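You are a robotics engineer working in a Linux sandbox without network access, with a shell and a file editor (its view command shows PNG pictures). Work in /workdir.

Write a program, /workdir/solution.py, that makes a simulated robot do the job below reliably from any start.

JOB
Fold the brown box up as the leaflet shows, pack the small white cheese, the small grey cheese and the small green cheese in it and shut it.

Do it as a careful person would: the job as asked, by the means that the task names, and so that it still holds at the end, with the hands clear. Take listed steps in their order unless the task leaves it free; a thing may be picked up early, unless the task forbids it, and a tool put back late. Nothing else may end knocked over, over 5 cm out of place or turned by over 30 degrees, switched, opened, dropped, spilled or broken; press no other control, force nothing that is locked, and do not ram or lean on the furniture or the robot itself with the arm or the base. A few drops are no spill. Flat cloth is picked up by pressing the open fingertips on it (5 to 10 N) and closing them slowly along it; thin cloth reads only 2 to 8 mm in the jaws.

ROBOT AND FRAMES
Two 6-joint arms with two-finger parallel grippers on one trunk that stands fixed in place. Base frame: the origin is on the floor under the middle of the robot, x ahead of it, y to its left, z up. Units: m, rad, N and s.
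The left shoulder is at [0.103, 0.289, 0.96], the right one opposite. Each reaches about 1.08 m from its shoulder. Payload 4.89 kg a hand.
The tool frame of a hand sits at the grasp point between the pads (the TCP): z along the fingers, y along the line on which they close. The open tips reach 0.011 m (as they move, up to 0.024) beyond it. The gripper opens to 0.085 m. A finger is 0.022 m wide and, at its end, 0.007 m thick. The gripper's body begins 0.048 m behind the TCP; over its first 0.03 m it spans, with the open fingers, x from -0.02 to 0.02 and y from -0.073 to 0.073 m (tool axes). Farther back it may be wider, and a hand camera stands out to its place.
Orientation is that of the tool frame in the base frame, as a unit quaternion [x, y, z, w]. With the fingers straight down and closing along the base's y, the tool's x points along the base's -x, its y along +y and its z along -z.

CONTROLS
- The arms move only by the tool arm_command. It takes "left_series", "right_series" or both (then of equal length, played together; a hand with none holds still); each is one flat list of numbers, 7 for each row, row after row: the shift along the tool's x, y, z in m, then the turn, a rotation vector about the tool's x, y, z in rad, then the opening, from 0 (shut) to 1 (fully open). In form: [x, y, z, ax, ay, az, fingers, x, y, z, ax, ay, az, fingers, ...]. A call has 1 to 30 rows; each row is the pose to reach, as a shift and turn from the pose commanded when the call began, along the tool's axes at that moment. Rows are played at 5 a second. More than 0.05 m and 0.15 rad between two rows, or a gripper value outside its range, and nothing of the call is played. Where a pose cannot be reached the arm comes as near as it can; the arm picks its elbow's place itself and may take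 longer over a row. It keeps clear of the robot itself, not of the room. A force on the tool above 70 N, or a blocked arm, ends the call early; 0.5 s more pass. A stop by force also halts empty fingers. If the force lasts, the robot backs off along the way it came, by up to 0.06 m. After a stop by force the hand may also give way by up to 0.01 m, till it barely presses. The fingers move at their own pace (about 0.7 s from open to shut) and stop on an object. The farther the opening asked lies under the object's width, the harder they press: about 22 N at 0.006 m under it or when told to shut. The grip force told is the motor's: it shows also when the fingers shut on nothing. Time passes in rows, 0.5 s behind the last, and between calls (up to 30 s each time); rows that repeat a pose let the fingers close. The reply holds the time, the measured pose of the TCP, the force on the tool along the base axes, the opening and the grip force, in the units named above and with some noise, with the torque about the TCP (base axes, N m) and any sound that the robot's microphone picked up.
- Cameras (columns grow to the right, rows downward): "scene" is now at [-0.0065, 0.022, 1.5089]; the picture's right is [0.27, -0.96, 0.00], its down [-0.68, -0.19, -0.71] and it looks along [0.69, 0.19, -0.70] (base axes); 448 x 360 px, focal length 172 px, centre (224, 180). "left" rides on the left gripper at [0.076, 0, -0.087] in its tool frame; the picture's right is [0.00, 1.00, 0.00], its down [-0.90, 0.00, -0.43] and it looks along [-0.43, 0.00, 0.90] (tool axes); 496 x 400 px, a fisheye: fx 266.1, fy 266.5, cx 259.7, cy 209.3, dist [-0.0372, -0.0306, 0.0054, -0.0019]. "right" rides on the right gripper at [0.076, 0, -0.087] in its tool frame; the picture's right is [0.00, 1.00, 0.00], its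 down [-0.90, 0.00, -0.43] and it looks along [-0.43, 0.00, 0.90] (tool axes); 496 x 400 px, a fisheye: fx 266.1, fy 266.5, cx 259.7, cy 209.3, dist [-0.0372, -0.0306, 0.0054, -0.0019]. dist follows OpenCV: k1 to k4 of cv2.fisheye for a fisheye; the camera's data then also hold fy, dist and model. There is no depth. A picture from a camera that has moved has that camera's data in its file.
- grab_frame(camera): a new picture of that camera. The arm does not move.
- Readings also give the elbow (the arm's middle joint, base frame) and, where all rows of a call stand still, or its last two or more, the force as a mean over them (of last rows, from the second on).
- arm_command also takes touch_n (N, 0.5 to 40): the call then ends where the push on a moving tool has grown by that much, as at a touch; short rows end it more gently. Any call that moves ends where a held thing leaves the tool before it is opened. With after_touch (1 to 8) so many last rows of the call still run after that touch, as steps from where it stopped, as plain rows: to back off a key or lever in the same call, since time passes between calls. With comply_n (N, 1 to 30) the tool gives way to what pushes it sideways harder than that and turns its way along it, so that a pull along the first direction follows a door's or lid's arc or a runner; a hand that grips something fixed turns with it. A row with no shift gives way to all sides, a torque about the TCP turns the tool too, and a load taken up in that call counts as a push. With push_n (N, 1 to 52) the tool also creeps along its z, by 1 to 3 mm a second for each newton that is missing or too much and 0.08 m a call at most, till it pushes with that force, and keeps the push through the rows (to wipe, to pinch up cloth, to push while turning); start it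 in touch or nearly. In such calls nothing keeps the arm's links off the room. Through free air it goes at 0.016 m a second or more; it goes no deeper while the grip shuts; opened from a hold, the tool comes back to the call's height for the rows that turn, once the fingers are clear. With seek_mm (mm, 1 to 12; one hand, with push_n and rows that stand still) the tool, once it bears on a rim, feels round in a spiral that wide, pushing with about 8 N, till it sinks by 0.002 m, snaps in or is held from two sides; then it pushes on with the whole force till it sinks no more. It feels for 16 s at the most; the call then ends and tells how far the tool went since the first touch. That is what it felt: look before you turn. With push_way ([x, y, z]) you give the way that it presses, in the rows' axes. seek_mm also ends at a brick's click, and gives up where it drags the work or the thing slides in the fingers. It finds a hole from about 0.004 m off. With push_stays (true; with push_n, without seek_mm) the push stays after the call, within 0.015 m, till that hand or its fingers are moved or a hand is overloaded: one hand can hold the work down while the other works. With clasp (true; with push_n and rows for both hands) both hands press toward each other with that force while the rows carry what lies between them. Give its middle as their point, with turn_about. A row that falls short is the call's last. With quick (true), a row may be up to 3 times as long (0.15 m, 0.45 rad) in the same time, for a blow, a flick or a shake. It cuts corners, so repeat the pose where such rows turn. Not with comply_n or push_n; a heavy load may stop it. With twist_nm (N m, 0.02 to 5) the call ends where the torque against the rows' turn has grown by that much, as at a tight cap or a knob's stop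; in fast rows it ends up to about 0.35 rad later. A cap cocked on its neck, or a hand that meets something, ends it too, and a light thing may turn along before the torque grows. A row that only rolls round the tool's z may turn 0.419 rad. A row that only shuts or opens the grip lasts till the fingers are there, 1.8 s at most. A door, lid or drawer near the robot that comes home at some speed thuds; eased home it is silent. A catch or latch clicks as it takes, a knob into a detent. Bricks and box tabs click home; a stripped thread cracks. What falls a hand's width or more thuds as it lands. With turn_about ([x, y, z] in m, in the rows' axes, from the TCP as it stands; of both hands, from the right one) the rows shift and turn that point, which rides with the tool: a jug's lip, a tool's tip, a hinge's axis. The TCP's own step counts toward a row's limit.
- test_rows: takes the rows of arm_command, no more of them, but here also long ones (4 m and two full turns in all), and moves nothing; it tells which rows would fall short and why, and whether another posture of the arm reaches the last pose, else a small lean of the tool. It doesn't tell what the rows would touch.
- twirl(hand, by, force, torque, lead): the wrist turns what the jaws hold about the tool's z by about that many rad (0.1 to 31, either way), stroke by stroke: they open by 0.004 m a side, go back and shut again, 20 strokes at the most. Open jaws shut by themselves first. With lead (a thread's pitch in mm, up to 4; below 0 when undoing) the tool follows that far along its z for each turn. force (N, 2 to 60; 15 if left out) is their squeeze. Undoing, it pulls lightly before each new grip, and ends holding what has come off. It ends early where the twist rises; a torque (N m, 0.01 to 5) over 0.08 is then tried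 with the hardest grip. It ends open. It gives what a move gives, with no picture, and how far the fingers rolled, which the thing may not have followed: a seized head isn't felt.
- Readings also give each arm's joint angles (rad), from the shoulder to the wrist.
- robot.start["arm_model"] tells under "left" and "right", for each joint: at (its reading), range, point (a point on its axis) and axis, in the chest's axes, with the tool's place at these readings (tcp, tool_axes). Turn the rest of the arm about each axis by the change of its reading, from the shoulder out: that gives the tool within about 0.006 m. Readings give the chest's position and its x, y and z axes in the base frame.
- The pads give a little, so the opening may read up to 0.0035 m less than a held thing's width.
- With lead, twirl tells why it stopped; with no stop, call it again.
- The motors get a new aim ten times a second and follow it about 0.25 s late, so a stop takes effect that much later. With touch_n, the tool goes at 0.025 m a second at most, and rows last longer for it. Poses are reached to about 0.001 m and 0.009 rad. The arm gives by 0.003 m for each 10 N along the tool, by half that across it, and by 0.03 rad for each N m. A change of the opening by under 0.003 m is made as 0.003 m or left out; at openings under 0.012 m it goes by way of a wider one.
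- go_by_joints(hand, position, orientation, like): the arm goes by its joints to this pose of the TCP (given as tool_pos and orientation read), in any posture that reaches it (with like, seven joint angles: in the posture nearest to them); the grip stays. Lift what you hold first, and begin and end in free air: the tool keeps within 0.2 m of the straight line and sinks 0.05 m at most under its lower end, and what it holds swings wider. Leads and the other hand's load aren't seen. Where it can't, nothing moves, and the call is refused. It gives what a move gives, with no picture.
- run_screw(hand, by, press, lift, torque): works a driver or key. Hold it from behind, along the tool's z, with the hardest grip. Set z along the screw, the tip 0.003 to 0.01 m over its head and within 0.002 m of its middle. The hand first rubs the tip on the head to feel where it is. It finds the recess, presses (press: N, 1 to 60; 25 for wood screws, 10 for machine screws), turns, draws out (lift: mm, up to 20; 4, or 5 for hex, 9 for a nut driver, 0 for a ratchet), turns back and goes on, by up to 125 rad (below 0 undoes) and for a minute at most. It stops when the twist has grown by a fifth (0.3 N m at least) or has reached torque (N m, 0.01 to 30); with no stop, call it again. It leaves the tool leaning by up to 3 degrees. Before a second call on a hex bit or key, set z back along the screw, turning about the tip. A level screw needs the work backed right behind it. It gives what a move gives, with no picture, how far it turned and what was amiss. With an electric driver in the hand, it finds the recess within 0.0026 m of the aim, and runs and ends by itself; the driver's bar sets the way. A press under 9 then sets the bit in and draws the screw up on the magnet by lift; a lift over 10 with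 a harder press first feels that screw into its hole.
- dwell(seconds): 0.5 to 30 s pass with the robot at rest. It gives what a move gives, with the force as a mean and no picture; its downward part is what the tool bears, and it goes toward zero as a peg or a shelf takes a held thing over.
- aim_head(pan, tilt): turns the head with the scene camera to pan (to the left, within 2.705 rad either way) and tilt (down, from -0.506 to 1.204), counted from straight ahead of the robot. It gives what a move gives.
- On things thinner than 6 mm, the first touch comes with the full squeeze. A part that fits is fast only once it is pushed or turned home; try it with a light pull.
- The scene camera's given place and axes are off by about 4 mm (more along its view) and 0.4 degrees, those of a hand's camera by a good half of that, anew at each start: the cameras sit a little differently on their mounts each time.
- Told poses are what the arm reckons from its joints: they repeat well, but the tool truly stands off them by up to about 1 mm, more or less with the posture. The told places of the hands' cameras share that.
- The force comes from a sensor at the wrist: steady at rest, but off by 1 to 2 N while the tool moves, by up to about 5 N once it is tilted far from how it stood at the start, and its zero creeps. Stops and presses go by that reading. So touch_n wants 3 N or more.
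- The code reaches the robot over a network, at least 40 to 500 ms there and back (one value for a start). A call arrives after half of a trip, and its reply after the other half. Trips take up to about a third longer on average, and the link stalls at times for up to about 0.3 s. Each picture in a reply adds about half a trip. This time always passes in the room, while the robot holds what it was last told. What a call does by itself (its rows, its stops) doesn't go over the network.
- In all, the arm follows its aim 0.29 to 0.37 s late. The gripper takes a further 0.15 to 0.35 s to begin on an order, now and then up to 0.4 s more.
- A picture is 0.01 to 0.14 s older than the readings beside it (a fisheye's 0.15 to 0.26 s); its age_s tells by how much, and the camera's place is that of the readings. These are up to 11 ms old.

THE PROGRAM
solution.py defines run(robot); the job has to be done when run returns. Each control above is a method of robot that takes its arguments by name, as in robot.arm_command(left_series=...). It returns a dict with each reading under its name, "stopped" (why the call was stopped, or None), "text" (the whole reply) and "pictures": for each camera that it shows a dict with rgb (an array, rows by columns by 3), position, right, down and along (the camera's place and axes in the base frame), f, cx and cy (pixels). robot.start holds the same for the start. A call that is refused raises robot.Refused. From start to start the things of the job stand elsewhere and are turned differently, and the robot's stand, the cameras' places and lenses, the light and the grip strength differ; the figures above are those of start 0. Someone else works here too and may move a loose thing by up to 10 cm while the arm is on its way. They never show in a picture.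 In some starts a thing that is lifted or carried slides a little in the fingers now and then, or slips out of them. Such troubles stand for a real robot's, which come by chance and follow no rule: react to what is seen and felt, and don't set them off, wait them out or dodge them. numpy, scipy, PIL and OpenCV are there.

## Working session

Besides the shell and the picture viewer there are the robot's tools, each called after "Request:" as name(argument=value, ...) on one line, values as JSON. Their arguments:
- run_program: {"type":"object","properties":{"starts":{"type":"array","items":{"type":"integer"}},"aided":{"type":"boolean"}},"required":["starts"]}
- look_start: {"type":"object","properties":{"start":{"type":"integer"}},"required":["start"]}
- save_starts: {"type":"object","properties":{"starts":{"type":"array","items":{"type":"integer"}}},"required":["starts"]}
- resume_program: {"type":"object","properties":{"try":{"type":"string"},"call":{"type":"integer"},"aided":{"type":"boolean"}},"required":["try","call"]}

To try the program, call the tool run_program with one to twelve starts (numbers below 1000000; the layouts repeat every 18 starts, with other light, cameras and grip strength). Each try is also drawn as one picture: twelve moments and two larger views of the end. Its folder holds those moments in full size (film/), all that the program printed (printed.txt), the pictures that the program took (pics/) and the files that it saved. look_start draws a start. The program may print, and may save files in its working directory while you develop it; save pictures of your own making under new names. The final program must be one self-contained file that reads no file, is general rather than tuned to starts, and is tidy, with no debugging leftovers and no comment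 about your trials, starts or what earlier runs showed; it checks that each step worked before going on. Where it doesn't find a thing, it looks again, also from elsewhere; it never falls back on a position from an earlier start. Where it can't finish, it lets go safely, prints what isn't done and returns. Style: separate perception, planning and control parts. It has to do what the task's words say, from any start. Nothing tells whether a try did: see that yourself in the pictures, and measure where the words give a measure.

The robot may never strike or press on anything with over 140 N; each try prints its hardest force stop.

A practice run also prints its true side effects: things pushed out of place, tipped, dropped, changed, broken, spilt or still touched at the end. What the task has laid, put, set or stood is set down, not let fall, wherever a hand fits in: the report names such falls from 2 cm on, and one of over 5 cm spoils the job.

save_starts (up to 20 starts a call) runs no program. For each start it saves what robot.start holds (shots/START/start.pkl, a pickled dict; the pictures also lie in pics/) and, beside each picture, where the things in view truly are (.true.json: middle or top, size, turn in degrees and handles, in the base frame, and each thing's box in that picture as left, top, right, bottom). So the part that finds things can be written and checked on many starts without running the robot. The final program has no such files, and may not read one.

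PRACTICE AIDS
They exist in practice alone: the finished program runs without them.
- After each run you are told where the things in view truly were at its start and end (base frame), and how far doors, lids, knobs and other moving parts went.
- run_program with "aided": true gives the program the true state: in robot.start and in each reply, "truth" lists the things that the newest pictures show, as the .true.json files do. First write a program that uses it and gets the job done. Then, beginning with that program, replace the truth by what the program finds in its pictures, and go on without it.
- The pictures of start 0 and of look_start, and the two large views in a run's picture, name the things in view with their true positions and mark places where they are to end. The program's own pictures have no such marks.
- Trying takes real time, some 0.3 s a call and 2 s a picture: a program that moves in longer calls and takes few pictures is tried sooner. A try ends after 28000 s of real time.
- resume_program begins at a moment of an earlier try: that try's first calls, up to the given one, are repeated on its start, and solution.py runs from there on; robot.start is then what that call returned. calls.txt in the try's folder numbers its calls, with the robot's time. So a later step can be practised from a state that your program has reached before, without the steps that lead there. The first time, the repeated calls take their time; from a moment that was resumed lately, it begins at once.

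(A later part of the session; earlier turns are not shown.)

```bash
cd /workdir; for s in 18 25 26 28 33; do echo "=== $s"; grep -B10 -A6 -E 'missed|slipped' runs/040_start$s/log.txt | sed -E 's/\| (Rs|Ls|Rfe|Lfe|fw|wt|iw|bw|lid).*//' | cut -c1-200; done
```

```text
=== 18
== 1 lay the blank out (after call 15, real 44)
#16 25.2 shift_cheese:1156 |R(198.0 537.0 239.6) F(-0 0 -0) g85/0.0 |  B(0.5 -1.1) 0.1
#17 27.5 pick_cheese:1139 |L(207.0 -122.4 100.0) F(-1 0 0) g85/0.0 |  B(0.5 -1.1) 0.1
  CHEESE white (0.681 0.217) true [0.683, 0.216, 0.749] err (-1.9 0.9)
#19 29.3 grip_cheese:1006 |L(210.5 -122.6 30.7) F(-0 0 0) g76/0.1 |  B(0.5 -1.1) 0.2
#20 30.8 grip_cheese:1007 touch_n=4 |L(210.3 -122.7 12.2) F(0 -0 1) g76/0.2 |  B(0.5 -1.1) 0.2
#21 32.6 grip_cheese:1010 |L(209.3 -122.7 7.0) F(0 -0 0) g57/0.0 |  B(0.5 -1.1) 0.2
#22 33.9 grip_cheese:1010 |L(209.1 -122.7 6.4) F(0 -0 0) g54/0.0 |  B(0.5 -1.1) 0.2
#23 35.2 grip_cheese:1010 |L(209.0 -122.7 5.8) F(0 -0 0) g51/0.0 |  B(0.5 -1.1) 0.2
#24 36.5 grip_cheese:1010 |L(208.9 -122.7 5.3) F(0 0 0) g48/0.0 |  B(0.5 -1.1) 0.2
!! shift_cheese: the jaws missed the white cheese
#25 37.8 withdraw:781 |L(225.9 -122.6 112.8) F(0 0 -0) g48/0.1 |  B(0.5 -1.1) 0.1
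#26 40.2 find_cheeses:1110 |L(225.8 -99.9 240.7) F(0 0 -0) g85/0.1 |R(115.9 283.8 240.3) F(-0 0 0) g85/0.1 |  B(0.6 -1.2) 0.2
  CHEESE white (0.752 0.243) true [0.754, 0.244, 0.749] err (-1.6 -0.8)
#29 42.7 shift_cheese:1156 |R(197.3 537.6 240.3) F(-1 -0 -0) g85/0.1 |  B(0.5 -1.1) 0.1
#30 44.7 pick_cheese:1139 |L(149.7 -167.9 99.9) F(0 0 -0) g85/0.0 |  B(0.5 -1.1) 0.1
  CHEESE white (0.752 0.244) true [0.754, 0.244, 0.749] err (-1.6 0.3)
--
#248 449.0 pick_cheese:1139 |L(-69.2 -420.1 98.9) F(1 1 -0) g85/0.0 
  CHEESE grey (0.812 0.330) true [0.812, 0.331, 0.749] err (0.5 -0.8)
#250 450.9 grip_cheese:1006 |L(-71.2 -420.3 29.8) F(0 0 0) g76/0.2 
#251 452.3 grip_cheese:1007 touch_n=4 |L(-71.4 -420.3 11.1) F(0 0 0) g76/0.1 
#252 454.0 grip_cheese:1010 |L(-72.5 -420.1 5.9) F(1 0 0) g57/0.1 
#253 455.2 grip_cheese:1010 |L(-72.7 -420.1 5.2) F(0 0 -0) g54/0.0 
#254 457.4 grip_cheese:1010 |L(-72.7 -420.1 5.1) F(1 0 0) g52/23.9 
#255 458.5 carry_cheese:1029 |L(-65.8 -396.4 29.7) F(0 0 0) g52/0.0 
    >> stopped in row 2 (left hand): the held thing left the tool; the commanded pose is now the measured one
#256 461.4 carry_cheese:1029 |L(37.1 -10.0 63.9) F(1 0 0) g52/0.1 
!! pack_cheese: the cheese slipped out of the jaws
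#257 462.6 withdraw:781 |L(54.3 -10.4 172.0) F(0 0 -1) g52/0.1 
#258 463.9 withdraw:781 |R(3.0 345.6 192.9) F(1 -0 -1) g0/22.1 
#259 465.8 locate_box:1127 |L(19.3 -120.1 214.9) F(1 1 0) g85/0.1 
  FIT False before B(0.3 -0.8) -0.6 after B(0.6 -0.6) -0.6 
  CHEESE grey None true [0.813, 0.331, 0.749] err -
#261 470.3 find_cheeses:1110 |L(80.0 -288.4 240.4) F(1 1 0) g85/0.0 |R(77.8 111.1 239.3) F(-1 -0 0) g85/0.1 
=== 25
== 1 lay the blank out (after call 15, real 46)
#16 26.2 shift_cheese:1156 |R(218.7 386.9 239.9) F(0 0 1) g85/0.1 |  B(0.0 -0.5) 0.0
#17 28.5 pick_cheese:1139 |L(56.4 -250.2 100.1) F(0 0 -0) g85/0.1 |  B(0.0 -0.5) 0.0
  CHEESE grey (0.859 0.138) true [0.86, 0.137, 0.749] err (-0.7 0.6)
#19 30.1 grip_cheese:1006 |L(57.1 -250.3 30.4) F(0 0 0) g76/0.1 |  B(0.0 -0.5) 0.0
#20 31.7 grip_cheese:1007 touch_n=4 |L(56.9 -250.4 12.3) F(1 -0 -0) g76/0.1 |  B(0.0 -0.5) 0.0
#21 33.7 grip_cheese:1010 |L(55.8 -250.4 7.1) F(0 -0 -0) g57/0.0 |  B(0.0 -0.5) 0.0
#22 35.1 grip_cheese:1010 |L(55.6 -250.4 6.5) F(0 -0 0) g54/0.0 |  B(0.0 -0.5) 0.0
#23 36.6 grip_cheese:1010 |L(55.5 -250.4 5.9) F(0 -1 0) g51/0.0 |  B(0.0 -0.5) 0.0
#24 38.7 grip_cheese:1010 |L(55.4 -250.4 5.3) F(1 -0 0) g48/0.1 |  B(0.0 -0.5) 0.0
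!! shift_cheese: the jaws missed the grey cheese
#25 40.2 withdraw:781 |L(72.3 -251.4 113.3) F(1 -0 0) g48/0.0 |  B(0.2 -0.7) -0.2
#26 42.8 find_cheeses:1110 |L(265.4 -248.9 240.3) F(1 -0 -1) g85/0.0 |R(143.8 132.1 240.4) F(-0 0 0) g85/0.1 |  B(-0.0 -0.4) -0.2
  CHEESE grey (0.935 0.130) true [0.936, 0.131, 0.749] err (-0.7 -0.6)
#29 45.4 shift_cheese:1156 |R(218.7 387.6 240.0) F(-0 -0 1) g85/0.1 |  B(-0.0 -0.4) -0.2
#30 48.5 pick_cheese:1139 |L(-17.4 -266.7 100.0) F(1 -1 0) g85/0.1 |  B(0.0 -0.5) 0.0
  CHEESE grey (0.936 0.131) true [0.936, 0.131, 0.749] err (-0.4 0.4)
=== 26
== 1 lay the blank out (after call 15, real 43)
#16 26.3 shift_cheese:1156 |L(181.8 716.7 240.0) F(-0 -1 0) g85/0.0 |  B(1.1 -1.0) -0.2
#17 30.3 pick_cheese:1139 |R(-123.7 420.7 102.4) F(-0 -1 1) g85/0.0 |  B(1.3 -0.7) -0.2
  CHEESE white (0.876 0.202) true [0.877, 0.202, 0.749] err (-1.4 0.2)
#19 31.6 grip_cheese:1006 |R(-125.3 421.2 33.7) F(-1 -1 0) g76/0.0 |  B(1.3 -0.7) -0.2
#20 33.1 grip_cheese:1007 touch_n=4 |R(-125.2 421.3 15.0) F(-1 -1 0) g76/0.0 |  B(1.3 -0.7) -0.2
#21 34.9 grip_cheese:1010 |R(-127.7 422.5 10.5) F(-1 -1 0) g57/0.0 |  B(1.3 -0.7) -0.2
#22 36.2 grip_cheese:1010 |R(-128.0 422.6 10.0) F(-1 -1 1) g54/0.1 |  B(1.3 -0.7) -0.2
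#23 37.6 grip_cheese:1010 |R(-128.3 422.7 9.5) F(-1 -1 1) g51/0.1 |  B(1.3 -0.7) -0.2
#24 39.0 grip_cheese:1010 |R(-128.5 422.8 9.1) F(-1 -1 0) g48/0.0 |  B(1.3 -0.7) -0.2
!! shift_cheese: the jaws missed the white cheese
#25 40.3 withdraw:781 |R(-91.0 404.9 107.1) F(-1 -1 0) g48/0.0 |  B(1.3 -0.7) -0.2
#26 43.7 find_cheeses:1110 |L(85.2 468.1 239.9) F(1 -0 -0) g85/0.0 |R(176.5 80.4 241.0) F(-0 0 0) g85/0.1 |  B(1.1 -1.0) 0.1
  CHEESE white (0.815 0.253) true [0.815, 0.252, 0.749] err (-0.4 0.7)
#29 46.1 shift_cheese:1156 |L(181.3 716.4 240.0) F(0 -0 1) g85/0.1 |  B(1.1 -1.0) 0.1
#30 49.7 pick_cheese:1139 |R(-75.3 484.2 102.2) F(-0 -1 0) g85/0.0 |  B(1.4 -0.8) -0.2
  CHEESE white (0.814 0.252) true [0.815, 0.252, 0.749] err (-1.3 0.3)
=== 28
== 1 lay the blank out (after call 15, real 57)
#16 35.9 shift_cheese:1156 |R(392.7 249.1 240.0) F(-1 0 0) g85/0.1 |  B(-1.3 -0.2) 0.4
#17 38.9 pick_cheese:1139 |L(-161.0 -166.4 99.8) F(-0 0 0) g85/0.0 |  B(-1.3 -0.2) 0.4
  CHEESE green (0.798 0.212) true [0.8, 0.211, 0.749] err (-1.6 1.4)
#19 41.3 grip_cheese:1006 |L(-162.8 -167.5 30.2) F(-1 -0 1) g76/0.1 |  B(-1.3 -0.2) 0.4
#20 43.1 grip_cheese:1007 touch_n=4 |L(-162.7 -167.7 12.4) F(-0 0 1) g76/0.0 |  B(-1.3 -0.2) 0.4
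#21 45.4 grip_cheese:1010 |L(-163.5 -166.9 7.2) F(-0 0 1) g57/0.1 |  B(-1.3 -0.2) 0.4
#22 47.0 grip_cheese:1010 |L(-163.6 -166.8 6.6) F(-0 0 1) g54/0.0 |  B(-1.3 -0.2) 0.4
#23 49.3 grip_cheese:1010 |L(-163.6 -166.7 6.0) F(-1 0 1) g51/0.0 |  B(-1.3 -0.2) 0.4
#24 51.1 grip_cheese:1010 |L(-163.7 -166.7 5.5) F(-0 0 1) g48/0.1 |  B(-1.3 -0.2) 0.4
!! shift_cheese: the jaws missed the green cheese
#25 52.8 withdraw:781 |L(-151.8 -178.0 113.7) F(-0 0 0) g48/0.0 |  B(-1.3 -0.2) 0.4
#26 56.5 find_cheeses:1110 |L(-35.1 -222.9 239.8) F(-0 0 0) g85/0.0 |R(157.7 129.6 241.1) F(-0 0 -0) g85/0.0 |  B(-1.3 -0.2) 0.4
  CHEESE green (0.815 0.295) true [0.818, 0.295, 0.749] err (-3.0 -0.2)
#29 60.8 locate_box:1127 |L(20.0 -119.5 215.3) F(0 -0 0) g85/0.1 |R(21.1 201.6 216.8) F(0 -0 1) g85/0.2 |  B(-1.3 -0.2) 0.4
  FIT False before B(-1.3 -0.2) 0.4 after B(-1.2 0.0) 0.3 
#32 66.5 slide_blank:800 |L(0.4 -207.1 8.8) F(-0 1 1) g85/0.0 |R(1.0 344.3 9.8) F(1 0 1) g85/0.0 |  B(-1.4 -0.1) 0.3
=== 33
== 1 lay the blank out (after call 15, real 46)
#16 24.9 shift_cheese:1156 |R(307.0 286.5 239.6) F(-0 0 -1) g85/0.0 |  B(0.2 -0.3) 0.6
#17 27.2 pick_cheese:1139 |L(120.4 -252.1 99.9) F(-1 -0 0) g85/0.0 |  B(0.2 -0.3) 0.4
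  CHEESE white (0.674 0.127) true [0.674, 0.124, 0.749] err (-0.1 2.6)
#19 28.4 grip_cheese:1006 |L(120.4 -251.9 30.8) F(-1 -0 0) g76/0.0 |  B(0.2 -0.3) 0.4
#20 29.8 grip_cheese:1007 touch_n=4 |L(119.7 -251.5 11.5) F(-1 -1 0) g76/0.1 |  B(0.2 -0.3) 0.4
#21 31.5 grip_cheese:1010 |L(118.6 -251.0 6.3) F(-1 -1 0) g57/0.1 |  B(0.2 -0.3) 0.4
#22 32.8 grip_cheese:1010 |L(118.5 -250.9 5.7) F(-1 -1 0) g54/0.0 |  B(0.2 -0.3) 0.4
#23 34.1 grip_cheese:1010 |L(118.4 -250.9 5.1) F(-1 -1 0) g51/0.0 |  B(0.2 -0.3) 0.4
#24 35.4 grip_cheese:1010 |L(118.3 -250.8 4.6) F(-1 -1 0) g48/0.0 |  B(0.2 -0.3) 0.4
!! shift_cheese: the jaws missed the white cheese
#25 36.7 withdraw:781 |L(133.7 -259.4 113.2) F(-1 -0 -0) g48/0.0 |  B(0.2 -0.3) 0.6
#26 39.2 find_cheeses:1110 |L(130.2 -325.8 239.7) F(-0 -0 -0) g85/0.1 |R(147.3 73.9 239.5) F(0 -0 0) g85/0.1 |  B(0.2 -0.3) 0.6
  CHEESE white (0.733 0.124) true [0.734, 0.123, 0.749] err (-1.3 1.1)
#29 41.8 shift_cheese:1156 |R(306.9 286.7 239.9) F(-0 -0 -0) g85/0.0 |  B(0.1 -0.3) 0.6
#30 43.9 pick_cheese:1139 |L(61.5 -247.9 99.4) F(-0 -1 0) g85/0.0 |  B(0.2 -0.3) 0.4
  CHEESE white (0.733 0.125) true [0.734, 0.123, 0.749] err (-0.6 1.7)
```

```bash
cd /workdir; for r in runs/039_* runs/040_*; do echo "== $r"; grep -E 'roll_front:(902|908|911|89[0-9]|90[0-9]|91[0-9])' $r/log.txt | grep -E 'iw=' | awk '/roll_front/' | grep -E 'g[0-9]+/' | sed -E 's/^#[0-9]+ [0-9.]+ //; s/Rfe=[0-9]+ Lfe=[0-9]+//; s/B\(.*//' | sed -n '2p;6,9p'; done | cut -c1-130 | head -150
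```

```text
== runs/039_start11
roll_front:897 |L(40.5 -88.0 29.2) F(4 -12 2) g86/1.1 | Rs=77 Ls=75  fw=24 wt=4 iw=85 
roll_front:905 |L(38.4 -71.6 32.6) F(-3 -3 13) g34/13.7 | Rs=78 Ls=79  fw=89 wt=2 iw=91 
roll_front:905 |L(38.2 -73.4 32.0) F(-1 0 15) g34/14.5 | Rs=79 Ls=79  fw=87 wt=3 iw=93 
roll_front:905 |L(38.1 -76.0 31.3) F(-3 2 15) g35/14.4 | Rs=79 Ls=79  fw=84 wt=4 iw=95 
roll_front:891 |L(-0.4 -198.6 99.9) F(1 0 0) g0/27.2 |R(-0.2 40.2 99.5) F(-1 1 -1) g0/27.5 | Rs=79 Ls=79  fw=48 wt=2 iw=73 
== runs/039_start14
roll_front:897 |L(40.4 -89.8 28.3) F(1 -12 3) g86/1.7 | Rs=77 Ls=76  fw=22 wt=4 iw=85 
roll_front:905 |L(40.0 -70.1 40.9) F(4 0 32) g24/12.4 | Rs=85 Ls=85  fw=90 wt=24 iw=115 
roll_front:905 |L(39.3 -73.8 34.1) F(3 1 22) g17/10.0 | Rs=86 Ls=86  fw=90 wt=39 iw=116 
roll_front:905 |L(39.3 -76.7 27.1) F(0 5 11) g10/11.0 | Rs=87 Ls=87  fw=90 wt=54 iw=122 
roll_front:908 |R(1.8 41.3 74.2) F(1 0 0) g0/26.1 | Rs=88 Ls=88  fw=90 wt=58 iw=120 
== runs/039_start15
roll_front:897 |L(40.5 -88.5 29.2) F(3 -11 2) g86/0.4 | Rs=77 Ls=76  fw=24 wt=5 iw=84 
roll_front:905 |L(39.0 -71.6 32.7) F(-2 -1 13) g34/10.3 | Rs=78 Ls=78  fw=90 wt=2 iw=90 
roll_front:905 |L(38.8 -74.1 31.0) F(-4 1 14) g35/9.4 | Rs=79 Ls=79  fw=87 wt=4 iw=93 
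roll_front:905 |L(38.6 -75.5 29.8) F(-4 6 13) g35/9.3 | Rs=80 Ls=80  fw=85 wt=5 iw=95 
roll_front:891 |L(-0.4 -197.2 100.9) F(0 0 0) g0/23.1 |R(-0.2 39.7 99.4) F(-0 -1 1) g0/22.7 | Rs=80 Ls=79  fw=49 wt=3 iw=73 
== runs/039_start16
roll_front:897 |L(40.2 -87.4 29.9) F(2 -12 2) g85/0.7 | Rs=76 Ls=75  fw=24 wt=5 iw=85 
roll_front:905 |L(37.9 -70.9 31.7) F(-6 -1 13) g35/10.9 | Rs=79 Ls=79  fw=90 wt=3 iw=91 
roll_front:905 |L(38.1 -72.7 30.2) F(-6 1 14) g35/10.3 | Rs=79 Ls=79  fw=87 wt=4 iw=94 
roll_front:905 |L(38.3 -73.2 29.3) F(-4 9 13) g35/10.7 | Rs=79 Ls=79  fw=87 wt=5 iw=94 
roll_front:891 |L(0.0 -199.6 100.2) F(-0 0 0) g0/21.9 |R(0.2 39.4 99.9) F(-0 -2 -0) g0/16.4 | Rs=79 Ls=79  fw=49 wt=3 iw=72 
== runs/039_start17
roll_front:897 |L(39.7 -88.3 30.0) F(1 -11 2) g86/0.0 | Rs=77 Ls=76  fw=24 wt=5 iw=83 
roll_front:905 |L(38.4 -71.8 31.5) F(-1 -2 10) g34/7.0 | Rs=79 Ls=80  fw=89 wt=3 iw=96 
roll_front:905 |L(38.4 -73.9 29.8) F(-3 -0 10) g35/7.4 | Rs=80 Ls=80  fw=87 wt=4 iw=96 
roll_front:905 |L(38.6 -74.7 29.8) F(2 -0 2) g35/7.0 | Rs=80 Ls=80  fw=86 wt=5 iw=96 
roll_front:905 |L(38.8 -75.5 29.5) F(2 -0 2) g35/6.9 | Rs=80 Ls=80  fw=85 wt=6 iw=95 
== runs/039_start26
== runs/039_start3
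roll_front:897 |L(39.8 -89.5 29.6) F(3 -11 2) g86/0.4 | Rs=77 Ls=76  fw=24 wt=5 iw=84 
roll_front:905 |L(38.4 -72.5 29.8) F(-3 -1 8) g36/5.4 | Rs=79 Ls=79  fw=89 wt=3 iw=93 
roll_front:905 |L(38.8 -73.0 28.4) F(-2 5 8) g36/5.2 | Rs=79 Ls=79  fw=89 wt=5 iw=93 
roll_front:905 |L(39.1 -75.0 29.5) F(2 -1 3) g35/1.9 | Rs=79 Ls=79  fw=88 wt=5 iw=93 
roll_front:905 |L(38.8 -75.1 28.5) F(-3 9 11) g35/8.4 | Rs=80 Ls=80  fw=87 wt=6 iw=95 
== runs/039_start4
roll_front:897 |L(41.1 -89.2 29.8) F(2 -11 2) g86/0.2 | Rs=77 Ls=76  fw=24 wt=4 iw=84 
roll_front:905 |L(41.1 -70.1 46.1) F(8 -3 38) g23/9.8 | Rs=82 Ls=83  fw=91 wt=14 iw=110 
roll_front:905 |L(40.8 -72.0 43.0) F(7 0 37) g20/22.8 | Rs=84 Ls=84  fw=90 wt=19 iw=115 
roll_front:905 |L(40.9 -73.4 39.2) F(4 8 31) g18/34.4 | Rs=85 Ls=85  fw=90 wt=28 iw=119 
roll_front:908 |R(2.5 41.3 72.8) F(-0 -0 -1) g0/34.0 | Rs=87 Ls=87  fw=90 wt=51 iw=123 
== runs/039_start5
roll_front:897 |L(39.7 -88.7 29.7) F(2 -14 2) g86/1.0 | Rs=77 Ls=76  fw=23 wt=5 iw=84 
roll_front:905 |L(39.5 -69.9 46.5) F(10 -4 41) g22/38.5 | Rs=83 Ls=83  fw=91 wt=13 iw=111 
roll_front:905 |L(39.2 -71.4 38.6) F(4 3 28) g21/32.0 | Rs=85 Ls=85  fw=90 wt=24 iw=118 
roll_front:905 |L(39.1 -73.7 34.0) F(2 7 20) g16/23.1 | Rs=86 Ls=86  fw=90 wt=36 iw=122 
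roll_front:908 |R(3.5 41.2 72.5) F(1 -0 -1) g0/32.0 | Rs=88 Ls=88  fw=90 wt=55 iw=122 
== runs/039_start9
roll_front:897 |L(40.0 -88.4 28.6) F(1 -12 2) g86/1.3 | Rs=77 Ls=76  fw=23 wt=5 iw=84 
roll_front:905 |L(39.3 -71.2 29.5) F(-2 -0 9) g36/5.7 | Rs=80 Ls=80  fw=89 wt=2 iw=99 
roll_front:905 |L(39.4 -73.8 27.7) F(-2 1 9) g36/4.3 | Rs=80 Ls=80  fw=86 wt=3 iw=98 
roll_front:905 |L(39.9 -75.1 28.3) F(3 -1 4) g35/3.3 | Rs=80 Ls=80  fw=85 wt=5 iw=97 
roll_front:905 |L(39.4 -75.4 27.9) F(3 -1 4) g35/2.4 | Rs=80 Ls=80  fw=85 wt=5 iw=97 
== runs/040_start18
roll_front:903 |L(39.7 -90.3 27.8) F(1 -5 -2) g85/2.0 | Rs=78 Ls=76  fw=20 wt=7 iw=76 
roll_front:911 |L(38.8 -69.8 43.0) F(2 1 3) g24/4.9 | Rs=84 Ls=84  fw=89 wt=18 iw=112 
roll_front:911 |L(38.9 -70.7 40.6) F(1 2 3) g22/7.8 | Rs=84 Ls=84  fw=89 wt=23 iw=115 
roll_front:911 |L(38.8 -71.2 38.7) F(2 8 20) g20/5.1 | Rs=85 Ls=85  fw=90 wt=25 iw=117 
roll_front:911 |L(39.1 -74.2 28.7) F(1 6 -0) g15/3.4 | Rs=87 Ls=87  fw=90 wt=45 iw=121 
== runs/040_start19
roll_front:903 |L(40.0 -88.1 29.5) F(1 -11 2) g86/0.3 | Rs=77 Ls=76  fw=24 wt=5 iw=85 
roll_front:911 |L(39.5 -68.0 45.5) F(5 1 33) g27/21.8 | Rs=82 Ls=82  fw=90 wt=10 iw=110 
roll_front:911 |L(39.1 -70.2 41.1) F(3 4 32) g23/35.0 | Rs=84 Ls=84  fw=90 wt=16 iw=117 
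roll_front:911 |L(39.1 -73.4 33.8) F(-0 6 20) g17/32.6 | Rs=86 Ls=86  fw=90 wt=36 iw=121 
roll_front:914 |R(2.4 40.4 73.0) F(0 1 1) g0/31.7 | Rs=87 Ls=87  fw=90 wt=54 iw=122 
== runs/040_start20
roll_front:903 |L(39.8 -89.5 30.3) F(2 -12 2) g86/1.4 | Rs=77 Ls=76  fw=24 wt=6 iw=84 
roll_front:911 |L(39.0 -70.4 40.8) F(1 0 23) g24/6.6 | Rs=84 Ls=84  fw=91 wt=20 iw=113 
roll_front:911 |L(38.9 -72.7 35.1) F(-1 4 18) g20/17.5 | Rs=86 Ls=86  fw=90 wt=30 iw=118 
roll_front:911 |L(39.2 -76.1 29.7) F(-0 5 12) g13/16.3 | Rs=87 Ls=87  fw=90 wt=45 iw=124 
roll_front:914 |R(2.1 41.3 72.2) F(-1 0 -1) g0/30.8 | Rs=88 Ls=88  fw=90 wt=54 iw=122 
== runs/040_start24
roll_front:903 |L(40.0 -88.5 30.7) F(1 -11 3) g86/0.8 | Rs=77 Ls=76  fw=24 wt=5 iw=84 
roll_front:911 |L(38.5 -71.2 56.6) F(6 -9 52) g26/18.8 | Rs=80 Ls=80  fw=91 wt=7 iw=94 
roll_front:911 |L(38.5 -74.5 56.6) F(9 -8 61) g20/22.1 | Rs=81 Ls=81  fw=91 wt=9 iw=96 
roll_front:911 |L(38.3 -76.6 56.3) F(9 -6 63) g18/24.8 | Rs=81 Ls=82  fw=91 wt=10 iw=102 
roll_front:914 |R(1.2 40.6 71.9) F(-0 1 1) g0/27.9 | Rs=82 Ls=82  fw=91 wt=14 iw=104 
== runs/040_start25
roll_front:903 |L(40.1 -89.0 28.0) F(3 -12 2) g86/1.4 | Rs=77 Ls=76  fw=22 wt=4 iw=83 
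roll_front:911 |L(38.3 -72.1 56.1) F(6 -10 54) g26/13.8 | Rs=80 Ls=81  fw=91 wt=12 iw=92 
roll_front:911 |L(37.6 -75.7 54.5) F(8 -12 58) g24/28.7 | Rs=82 Ls=83  fw=91 wt=17 iw=101 
roll_front:911 |L(37.5 -76.1 52.3) F(4 -4 56) g25/32.0 | Rs=83 Ls=84  fw=91 wt=26 iw=102 
roll_front:914 |R(0.8 41.4 72.2) F(1 1 1) g0/31.4 | Rs=89 Ls=89  fw=86 wt=74 iw=69 
== runs/040_start26
roll_front:903 |R(39.5 -84.8 28.5) F(-0 -0 0) g85/0.0 | Rs=76 Ls=78  iw=28 
roll_front:911 |R(39.4 -71.3 27.8) F(-0 1 0) g22/0.0 | Rs=76 Ls=78  iw=28 
roll_front:911 |R(38.8 -74.7 23.9) F(-0 0 0) g14/0.0 | Rs=76 Ls=78  iw=28 
roll_front:911 |R(39.0 -78.1 22.1) F(-0 0 1) g7/0.0 | Rs=76 Ls=78  iw=28 
roll_front:914 |L(1.2 41.4 72.2) F(-0 -1 0) g0/29.5 | Rs=76 Ls=78  iw=28 
== runs/040_start28
roll_front:903 |L(40.5 -88.9 28.6) F(1 -11 2) g86/0.7 | Rs=76 Ls=76  fw=24 wt=5 iw=85 
roll_front:911 |L(40.3 -66.8 43.9) F(3 2 30) g30/18.5 | Rs=82 Ls=82  fw=90 wt=10 iw=108 
roll_front:911 |L(40.3 -68.3 37.9) F(1 9 26) g28/16.5 | Rs=83 Ls=83  fw=90 wt=18 iw=113 
roll_front:911 |L(39.9 -71.8 29.9) F(-2 11 15) g22/17.1 | Rs=86 Ls=86  fw=90 wt=34 iw=116 
roll_front:914 |R(2.5 41.1 74.0) F(0 1 0) g0/15.8 | Rs=87 Ls=87  fw=90 wt=50 iw=122 
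== runs/040_start30
roll_front:903 |L(39.9 -88.2 30.1) F(3 -12 2) g86/0.4 | Rs=77 Ls=76  fw=24 wt=4 iw=84 
roll_front:911 |L(39.3 -69.1 43.1) F(3 -0 28) g24/7.2 | Rs=83 Ls=83  fw=91 wt=17 iw=111 
roll_front:911 |L(39.2 -71.0 38.4) F(3 5 26) g22/29.0 | Rs=85 Ls=85  fw=90 wt=24 iw=117 
roll_front:911 |L(39.0 -73.5 33.2) F(2 8 19) g16/21.3 | Rs=86 Ls=86  fw=90 wt=37 iw=121 
roll_front:914 |R(2.2 41.8 73.4) F(1 -0 0) g0/21.1 | Rs=87 Ls=87  fw=90 wt=53 iw=122 
== runs/040_start31
roll_front:903 |L(40.1 -89.7 30.5) F(1 -12 2) g86/0.1 | Rs=76 Ls=76  fw=24 wt=5 iw=84 
roll_front:911 |L(38.8 -70.2 43.4) F(5 -2 29) g24/9.9 | Rs=83 Ls=83  fw=91 wt=16 iw=112 
roll_front:911 |L(38.9 -72.8 38.7) F(2 3 26) g20/21.5 | Rs=85 Ls=85  fw=90 wt=25 iw=118 
roll_front:911 |L(39.0 -75.4 33.8) F(0 6 21) g15/22.1 | Rs=87 Ls=87  fw=90 wt=37 iw=124 
roll_front:914 |R(1.7 40.1 72.7) F(-0 1 0) g0/33.6 | Rs=88 Ls=88  fw=90 wt=56 iw=121 
== runs/040_start33
roll_front:903 |L(39.9 -87.4 29.6) F(-0 -12 2) g86/0.5 | Rs=76 Ls=76  fw=23 wt=4 iw=85 
roll_front:911 |L(38.8 -69.3 56.8) F(5 -7 53) g28/20.2 | Rs=80 Ls=80  fw=91 wt=6 iw=94 
roll_front:911 |L(38.5 -72.7 56.7) F(8 -7 60) g20/22.0 | Rs=81 Ls=81  fw=91 wt=9 iw=95 
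roll_front:911 |L(38.7 -74.8 57.3) F(9 -5 65) g14/21.6 | Rs=81 Ls=82  fw=91 wt=10 iw=100 
roll_front:914 |R(1.6 40.9 71.4) F(1 0 -1) g0/31.3 | Rs=82 Ls=82  fw=91 wt=12 iw=103 
== runs/040_start34
roll_front:903 |L(40.7 -88.9 29.3) F(1 -11 2) g86/0.3 | Rs=76 Ls=76  fw=23 wt=4 iw=83 
roll_front:911 |L(39.1 -68.8 43.7) F(1 0 29) g24/6.4 | Rs=83 Ls=83  fw=91 wt=17 iw=110 
roll_front:911 |L(39.0 -71.9 38.7) F(1 3 27) g20/12.0 | Rs=85 Ls=85  fw=89 wt=29 iw=114 
roll_front:911 |L(39.5 -76.1 27.1) F(-1 5 9) g11/6.4 | Rs=87 Ls=87  fw=90 wt=53 iw=122 
roll_front:914 |R(2.3 40.7 72.7) F(-0 -1 -1) g0/17.5 | Rs=88 Ls=88  fw=90 wt=56 iw=121 
== runs/040_start35
roll_front:903 |L(39.7 -87.2 29.6) F(1 -12 2) g86/1.3 | Rs=76 Ls=76  fw=24 wt=5 iw=84 
roll_front:911 |L(37.3 -69.6 54.6) F(2 -8 48) g32/22.2 | Rs=80 Ls=81  fw=91 wt=12 iw=92 
roll_front:911 |L(36.6 -74.0 47.5) F(-1 -8 40) g38/18.3 | Rs=83 Ls=83  fw=91 wt=22 iw=105 
roll_front:911 |L(36.4 -74.7 44.5) F(-2 -3 38) g38/16.8 | Rs=84 Ls=84  fw=91 wt=31 iw=105 
roll_front:897 |L(-0.1 -198.9 99.7) F(-0 0 0) g0/23.0 |R(0.2 39.4 99.5) F(0 0 -0) g0/20.8 | Rs=80 Ls=79  fw=51 wt=13 iw=73 
```

```bash
cd /workdir; sed -n '/^== 2/,/^== 4/p' runs/040_start33/log.txt | cut -c1-200
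```

```text
== 2 raise the sides (after call 72, real 192)
#73 112.8 raise_side:859 |L(57.1 25.7 90.1) F(-1 -0 0) g0/34.5 |R(-152.0 25.0 90.0) F(-0 -0 -1) g0/35.4 |  B(0.3 -0.5) 0.1
#74 114.1 hold_down:791 |L(56.5 26.0 12.9) F(-1 -0 -0) g0/34.6 |  B(0.3 -0.5) 0.1
#75 115.3 hold_down:793 touch_n=4 |L(57.3 26.1 8.3) F(-1 -0 1) g0/32.9 |  B(0.3 -0.5) 0.1
#76 117.2 hold_down:795 push_n=35 |L(57.5 25.9 7.7) F(-3 -0 34) g0/32.9 |  B(0.3 -0.5) 0.1
#77 118.5 feel_hinge:817 |R(-151.4 25.2 9.0) F(0 -0 -1) g0/34.5 |  B(0.3 -0.5) 0.1
#78 120.0 feel_hinge:819 touch_n=3 |R(-152.9 25.1 -0.5) F(-1 0 -0) g0/34.4 |  B(0.3 -0.5) 0.1
#79 120.9 feel_hinge:821 |R(-150.8 25.0 -0.7) F(-1 0 1) g0/34.8 |  B(0.3 -0.5) 0.1
#80 122.1 feel_hinge:822 touch_n=7 |R(-146.3 25.5 -0.0) F(-0 -0 -0) g0/34.7 |  B(1.1 -0.3) 0.1
#81 123.6 pry:831 |R(-135.1 26.4 27.1) F(-18 1 5) g0/32.9 | Ls=35 B(2.5 -0.1) 0.1
#82 125.6 pry:833 |R(-151.2 24.4 -0.5) F(-1 0 1) g0/34.6 | Ls=13 B(2.5 -0.1) 0.1
#83 128.9 raise_panel:846 |R(-73.5 25.1 21.1) F(-6 0 6) g0/32.9 | Ls=136 Lfe=-3 Lbe=-3 B(2.5 -0.1) 0.1
#84 133.4 raise_panel:848 seconds=4 | Ls=138 Lfe=-7 Lbe=-7 B(2.5 -0.1) 0.1
#85 135.1 raise_panel:849 |R(-131.0 25.5 88.0) F(-1 -0 -0) g0/34.6 | Ls=79 B(2.5 -0.1) 0.1
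#86 136.2 raise_side:862 |L(58.2 24.0 72.2) F(-0 -0 -1) g0/34.6 | Ls=79 B(3.1 -0.9) 0.1
#87 139.6 locate_box:1127 |L(21.1 -120.3 214.9) F(-1 -0 -0) g85/0.0 |R(18.9 200.9 213.1) F(0 0 -1) g85/0.2 |  B(3.0 -0.9) 0.1
  FIT False before B(3.0 -0.9) 0.1 after B(0.4 -0.4) 0.4 
  SEEN {'far side': 80} true 
#90 142.4 raise_side:859 |L(153.1 0.6 90.2) F(-1 -1 -0) g0/34.1 |R(-42.7 9.7 88.4) F(0 2 -0) g0/32.7 | Ls=79 B(0.5 -0.4) 0.4
#91 143.7 hold_down:791 |R(-42.2 9.8 10.9) F(0 1 0) g0/32.2 | Ls=79 B(0.5 -0.4) 0.4
#92 144.9 hold_down:793 touch_n=4 |R(-42.5 9.7 5.8) F(0 -0 1) g0/32.1 | Ls=79 B(0.5 -0.4) 0.4
#93 146.8 hold_down:795 push_n=35 |R(-42.4 9.9 4.3) F(-1 -5 36) g0/33.0 | Ls=79 B(0.5 -0.4) 0.4
#94 148.9 feel_hinge:817 |L(153.2 0.6 8.3) F(-0 -1 0) g0/33.9 | Ls=79 B(0.5 -0.4) 0.4
#95 150.3 feel_hinge:819 touch_n=3 |L(152.2 0.3 -0.5) F(-2 -0 2) g0/33.3 | Ls=79 B(0.5 -0.4) 0.4
#96 151.2 feel_hinge:821 |L(151.0 0.0 -0.3) F(0 -0 2) g0/33.3 | Ls=79 B(0.5 -0.4) 0.4
#97 152.4 feel_hinge:822 touch_n=7 |L(146.5 -0.3 -0.2) F(2 0 1) g0/33.5 | Ls=79 B(0.5 -0.4) 0.4
#98 153.9 pry:831 |L(137.5 0.3 22.9) F(22 -4 5) g0/33.1 | Rs=28 Ls=79 B(-2.5 0.3) 0.4
#99 154.9 pry:833 |L(151.4 -0.2 -0.4) F(-1 -0 1) g0/33.5 | Rs=8 Ls=79 B(-2.5 0.5) 0.4
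#100 158.2 raise_panel:846 |L(71.2 0.1 18.9) F(5 -2 8) g0/33.2 | Rs=137 Ls=79 Rfe=-4 Rbe=-4 B(-2.5 0.5) 0.4
#101 162.8 raise_panel:848 seconds=4 | Rs=138 Ls=79 Rfe=-8 Rbe=-8 B(-2.5 0.5) 0.4
#102 164.5 raise_panel:849 |L(131.4 -0.3 88.7) F(-0 -0 -1) g0/33.8 | Rs=79 Ls=79 B(-2.3 0.5) 0.4
#103 165.6 raise_side:862 |R(-40.1 10.7 71.0) F(0 1 -1) g0/32.7 | Rs=79 Ls=79 B(0.9 1.2) 0.4
#104 168.6 locate_box:1127 |L(20.4 -120.6 214.3) F(-0 -0 0) g85/0.1 |R(19.9 200.7 214.5) F(0 0 -0) g85/0.1 | Rs=79 B(1.0 1.1) 0.4
  FIT False before B(1.0 1.1) 0.4 after B(0.4 -0.5) 0.7 
  SEEN {'near side': 80} true Rs=79
== 3 fold the front ears in (after call 106, real 318)
#107 172.5 fold_ears:869 |L(129.9 -116.2 91.0) F(-1 -0 0) g0/24.7 |R(-0.7 38.2 99.6) F(0 0 -1) g0/35.3 | Rs=79 Ls=79 B(0.3 -0.4) 0.7
#108 173.8 hold_down:791 |R(-0.5 37.9 12.4) F(0 1 -0) g0/34.4 | Rs=79 Ls=79 B(0.3 -0.4) 0.7
#109 175.0 hold_down:793 touch_n=4 |R(-0.3 37.7 6.4) F(0 0 0) g0/33.3 | Rs=79 Ls=79 B(0.3 -0.4) 0.7
#110 176.9 hold_down:795 push_n=35 |R(0.1 37.9 5.8) F(2 -5 36) g0/32.8 | Rs=79 Ls=79 B(0.3 -0.4) 0.7
#111 180.6 fold_ears:875 |L(56.8 -55.1 16.4) F(-1 -1 1) g0/24.9 | Rs=79 Ls=79 Rfe=144 B(0.1 -0.2) 0.7
#112 184.2 fold_ears:876 seconds=3 | Rs=78 Ls=79 Rfe=144 B(0.1 -0.2) 0.7
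#113 186.1 fold_ears:877 |L(69.1 -114.1 74.2) F(-0 -0 0) g0/25.0 | Rs=76 Ls=79 Rfe=82 B(0.1 -0.2) 0.7
#114 190.6 fold_ears:875 |L(-57.1 -56.2 17.4) F(-0 -1 0) g0/25.4 | Rs=76 Ls=77 Rfe=82 Lfe=145 B(0.1 0.0) 0.7
#115 194.1 fold_ears:876 seconds=3 | Rs=76 Ls=76 Rfe=82 Lfe=144 B(0.1 0.0) 0.7
#116 196.0 fold_ears:877 |L(-68.4 -115.1 75.1) F(-1 -0 -1) g0/25.3 | Rs=76 Ls=76 Rfe=82 Lfe=82 B(0.1 0.0) 0.7
#117 197.1 fold_ears:878 |R(2.1 39.1 72.6) F(0 0 -1) g0/34.8 | Rs=76 Ls=76 Rfe=82 Lfe=82 B(1.3 0.6) 0.7
#118 202.1 locate_box:1127 |L(21.6 -120.8 214.6) F(-1 -0 -0) g85/0.0 |R(20.3 200.0 215.3) F(-0 -0 -0) g85/0.0 | Rs=76 Rfe=82 Lfe=82 B(1.4 0.5) 0.7
  FIT False before B(1.4 0.5) 0.7 after B(-0.2 -0.5) 0.7 
  SEEN {'near front ear': 85} true Rs=76 Rfe=82 Lfe=82
  SEEN {'far front ear': 80} true Rs=76 Rfe=82 Lfe=82
== 4 roll and lock the front wall (after call 120, real 388)
```

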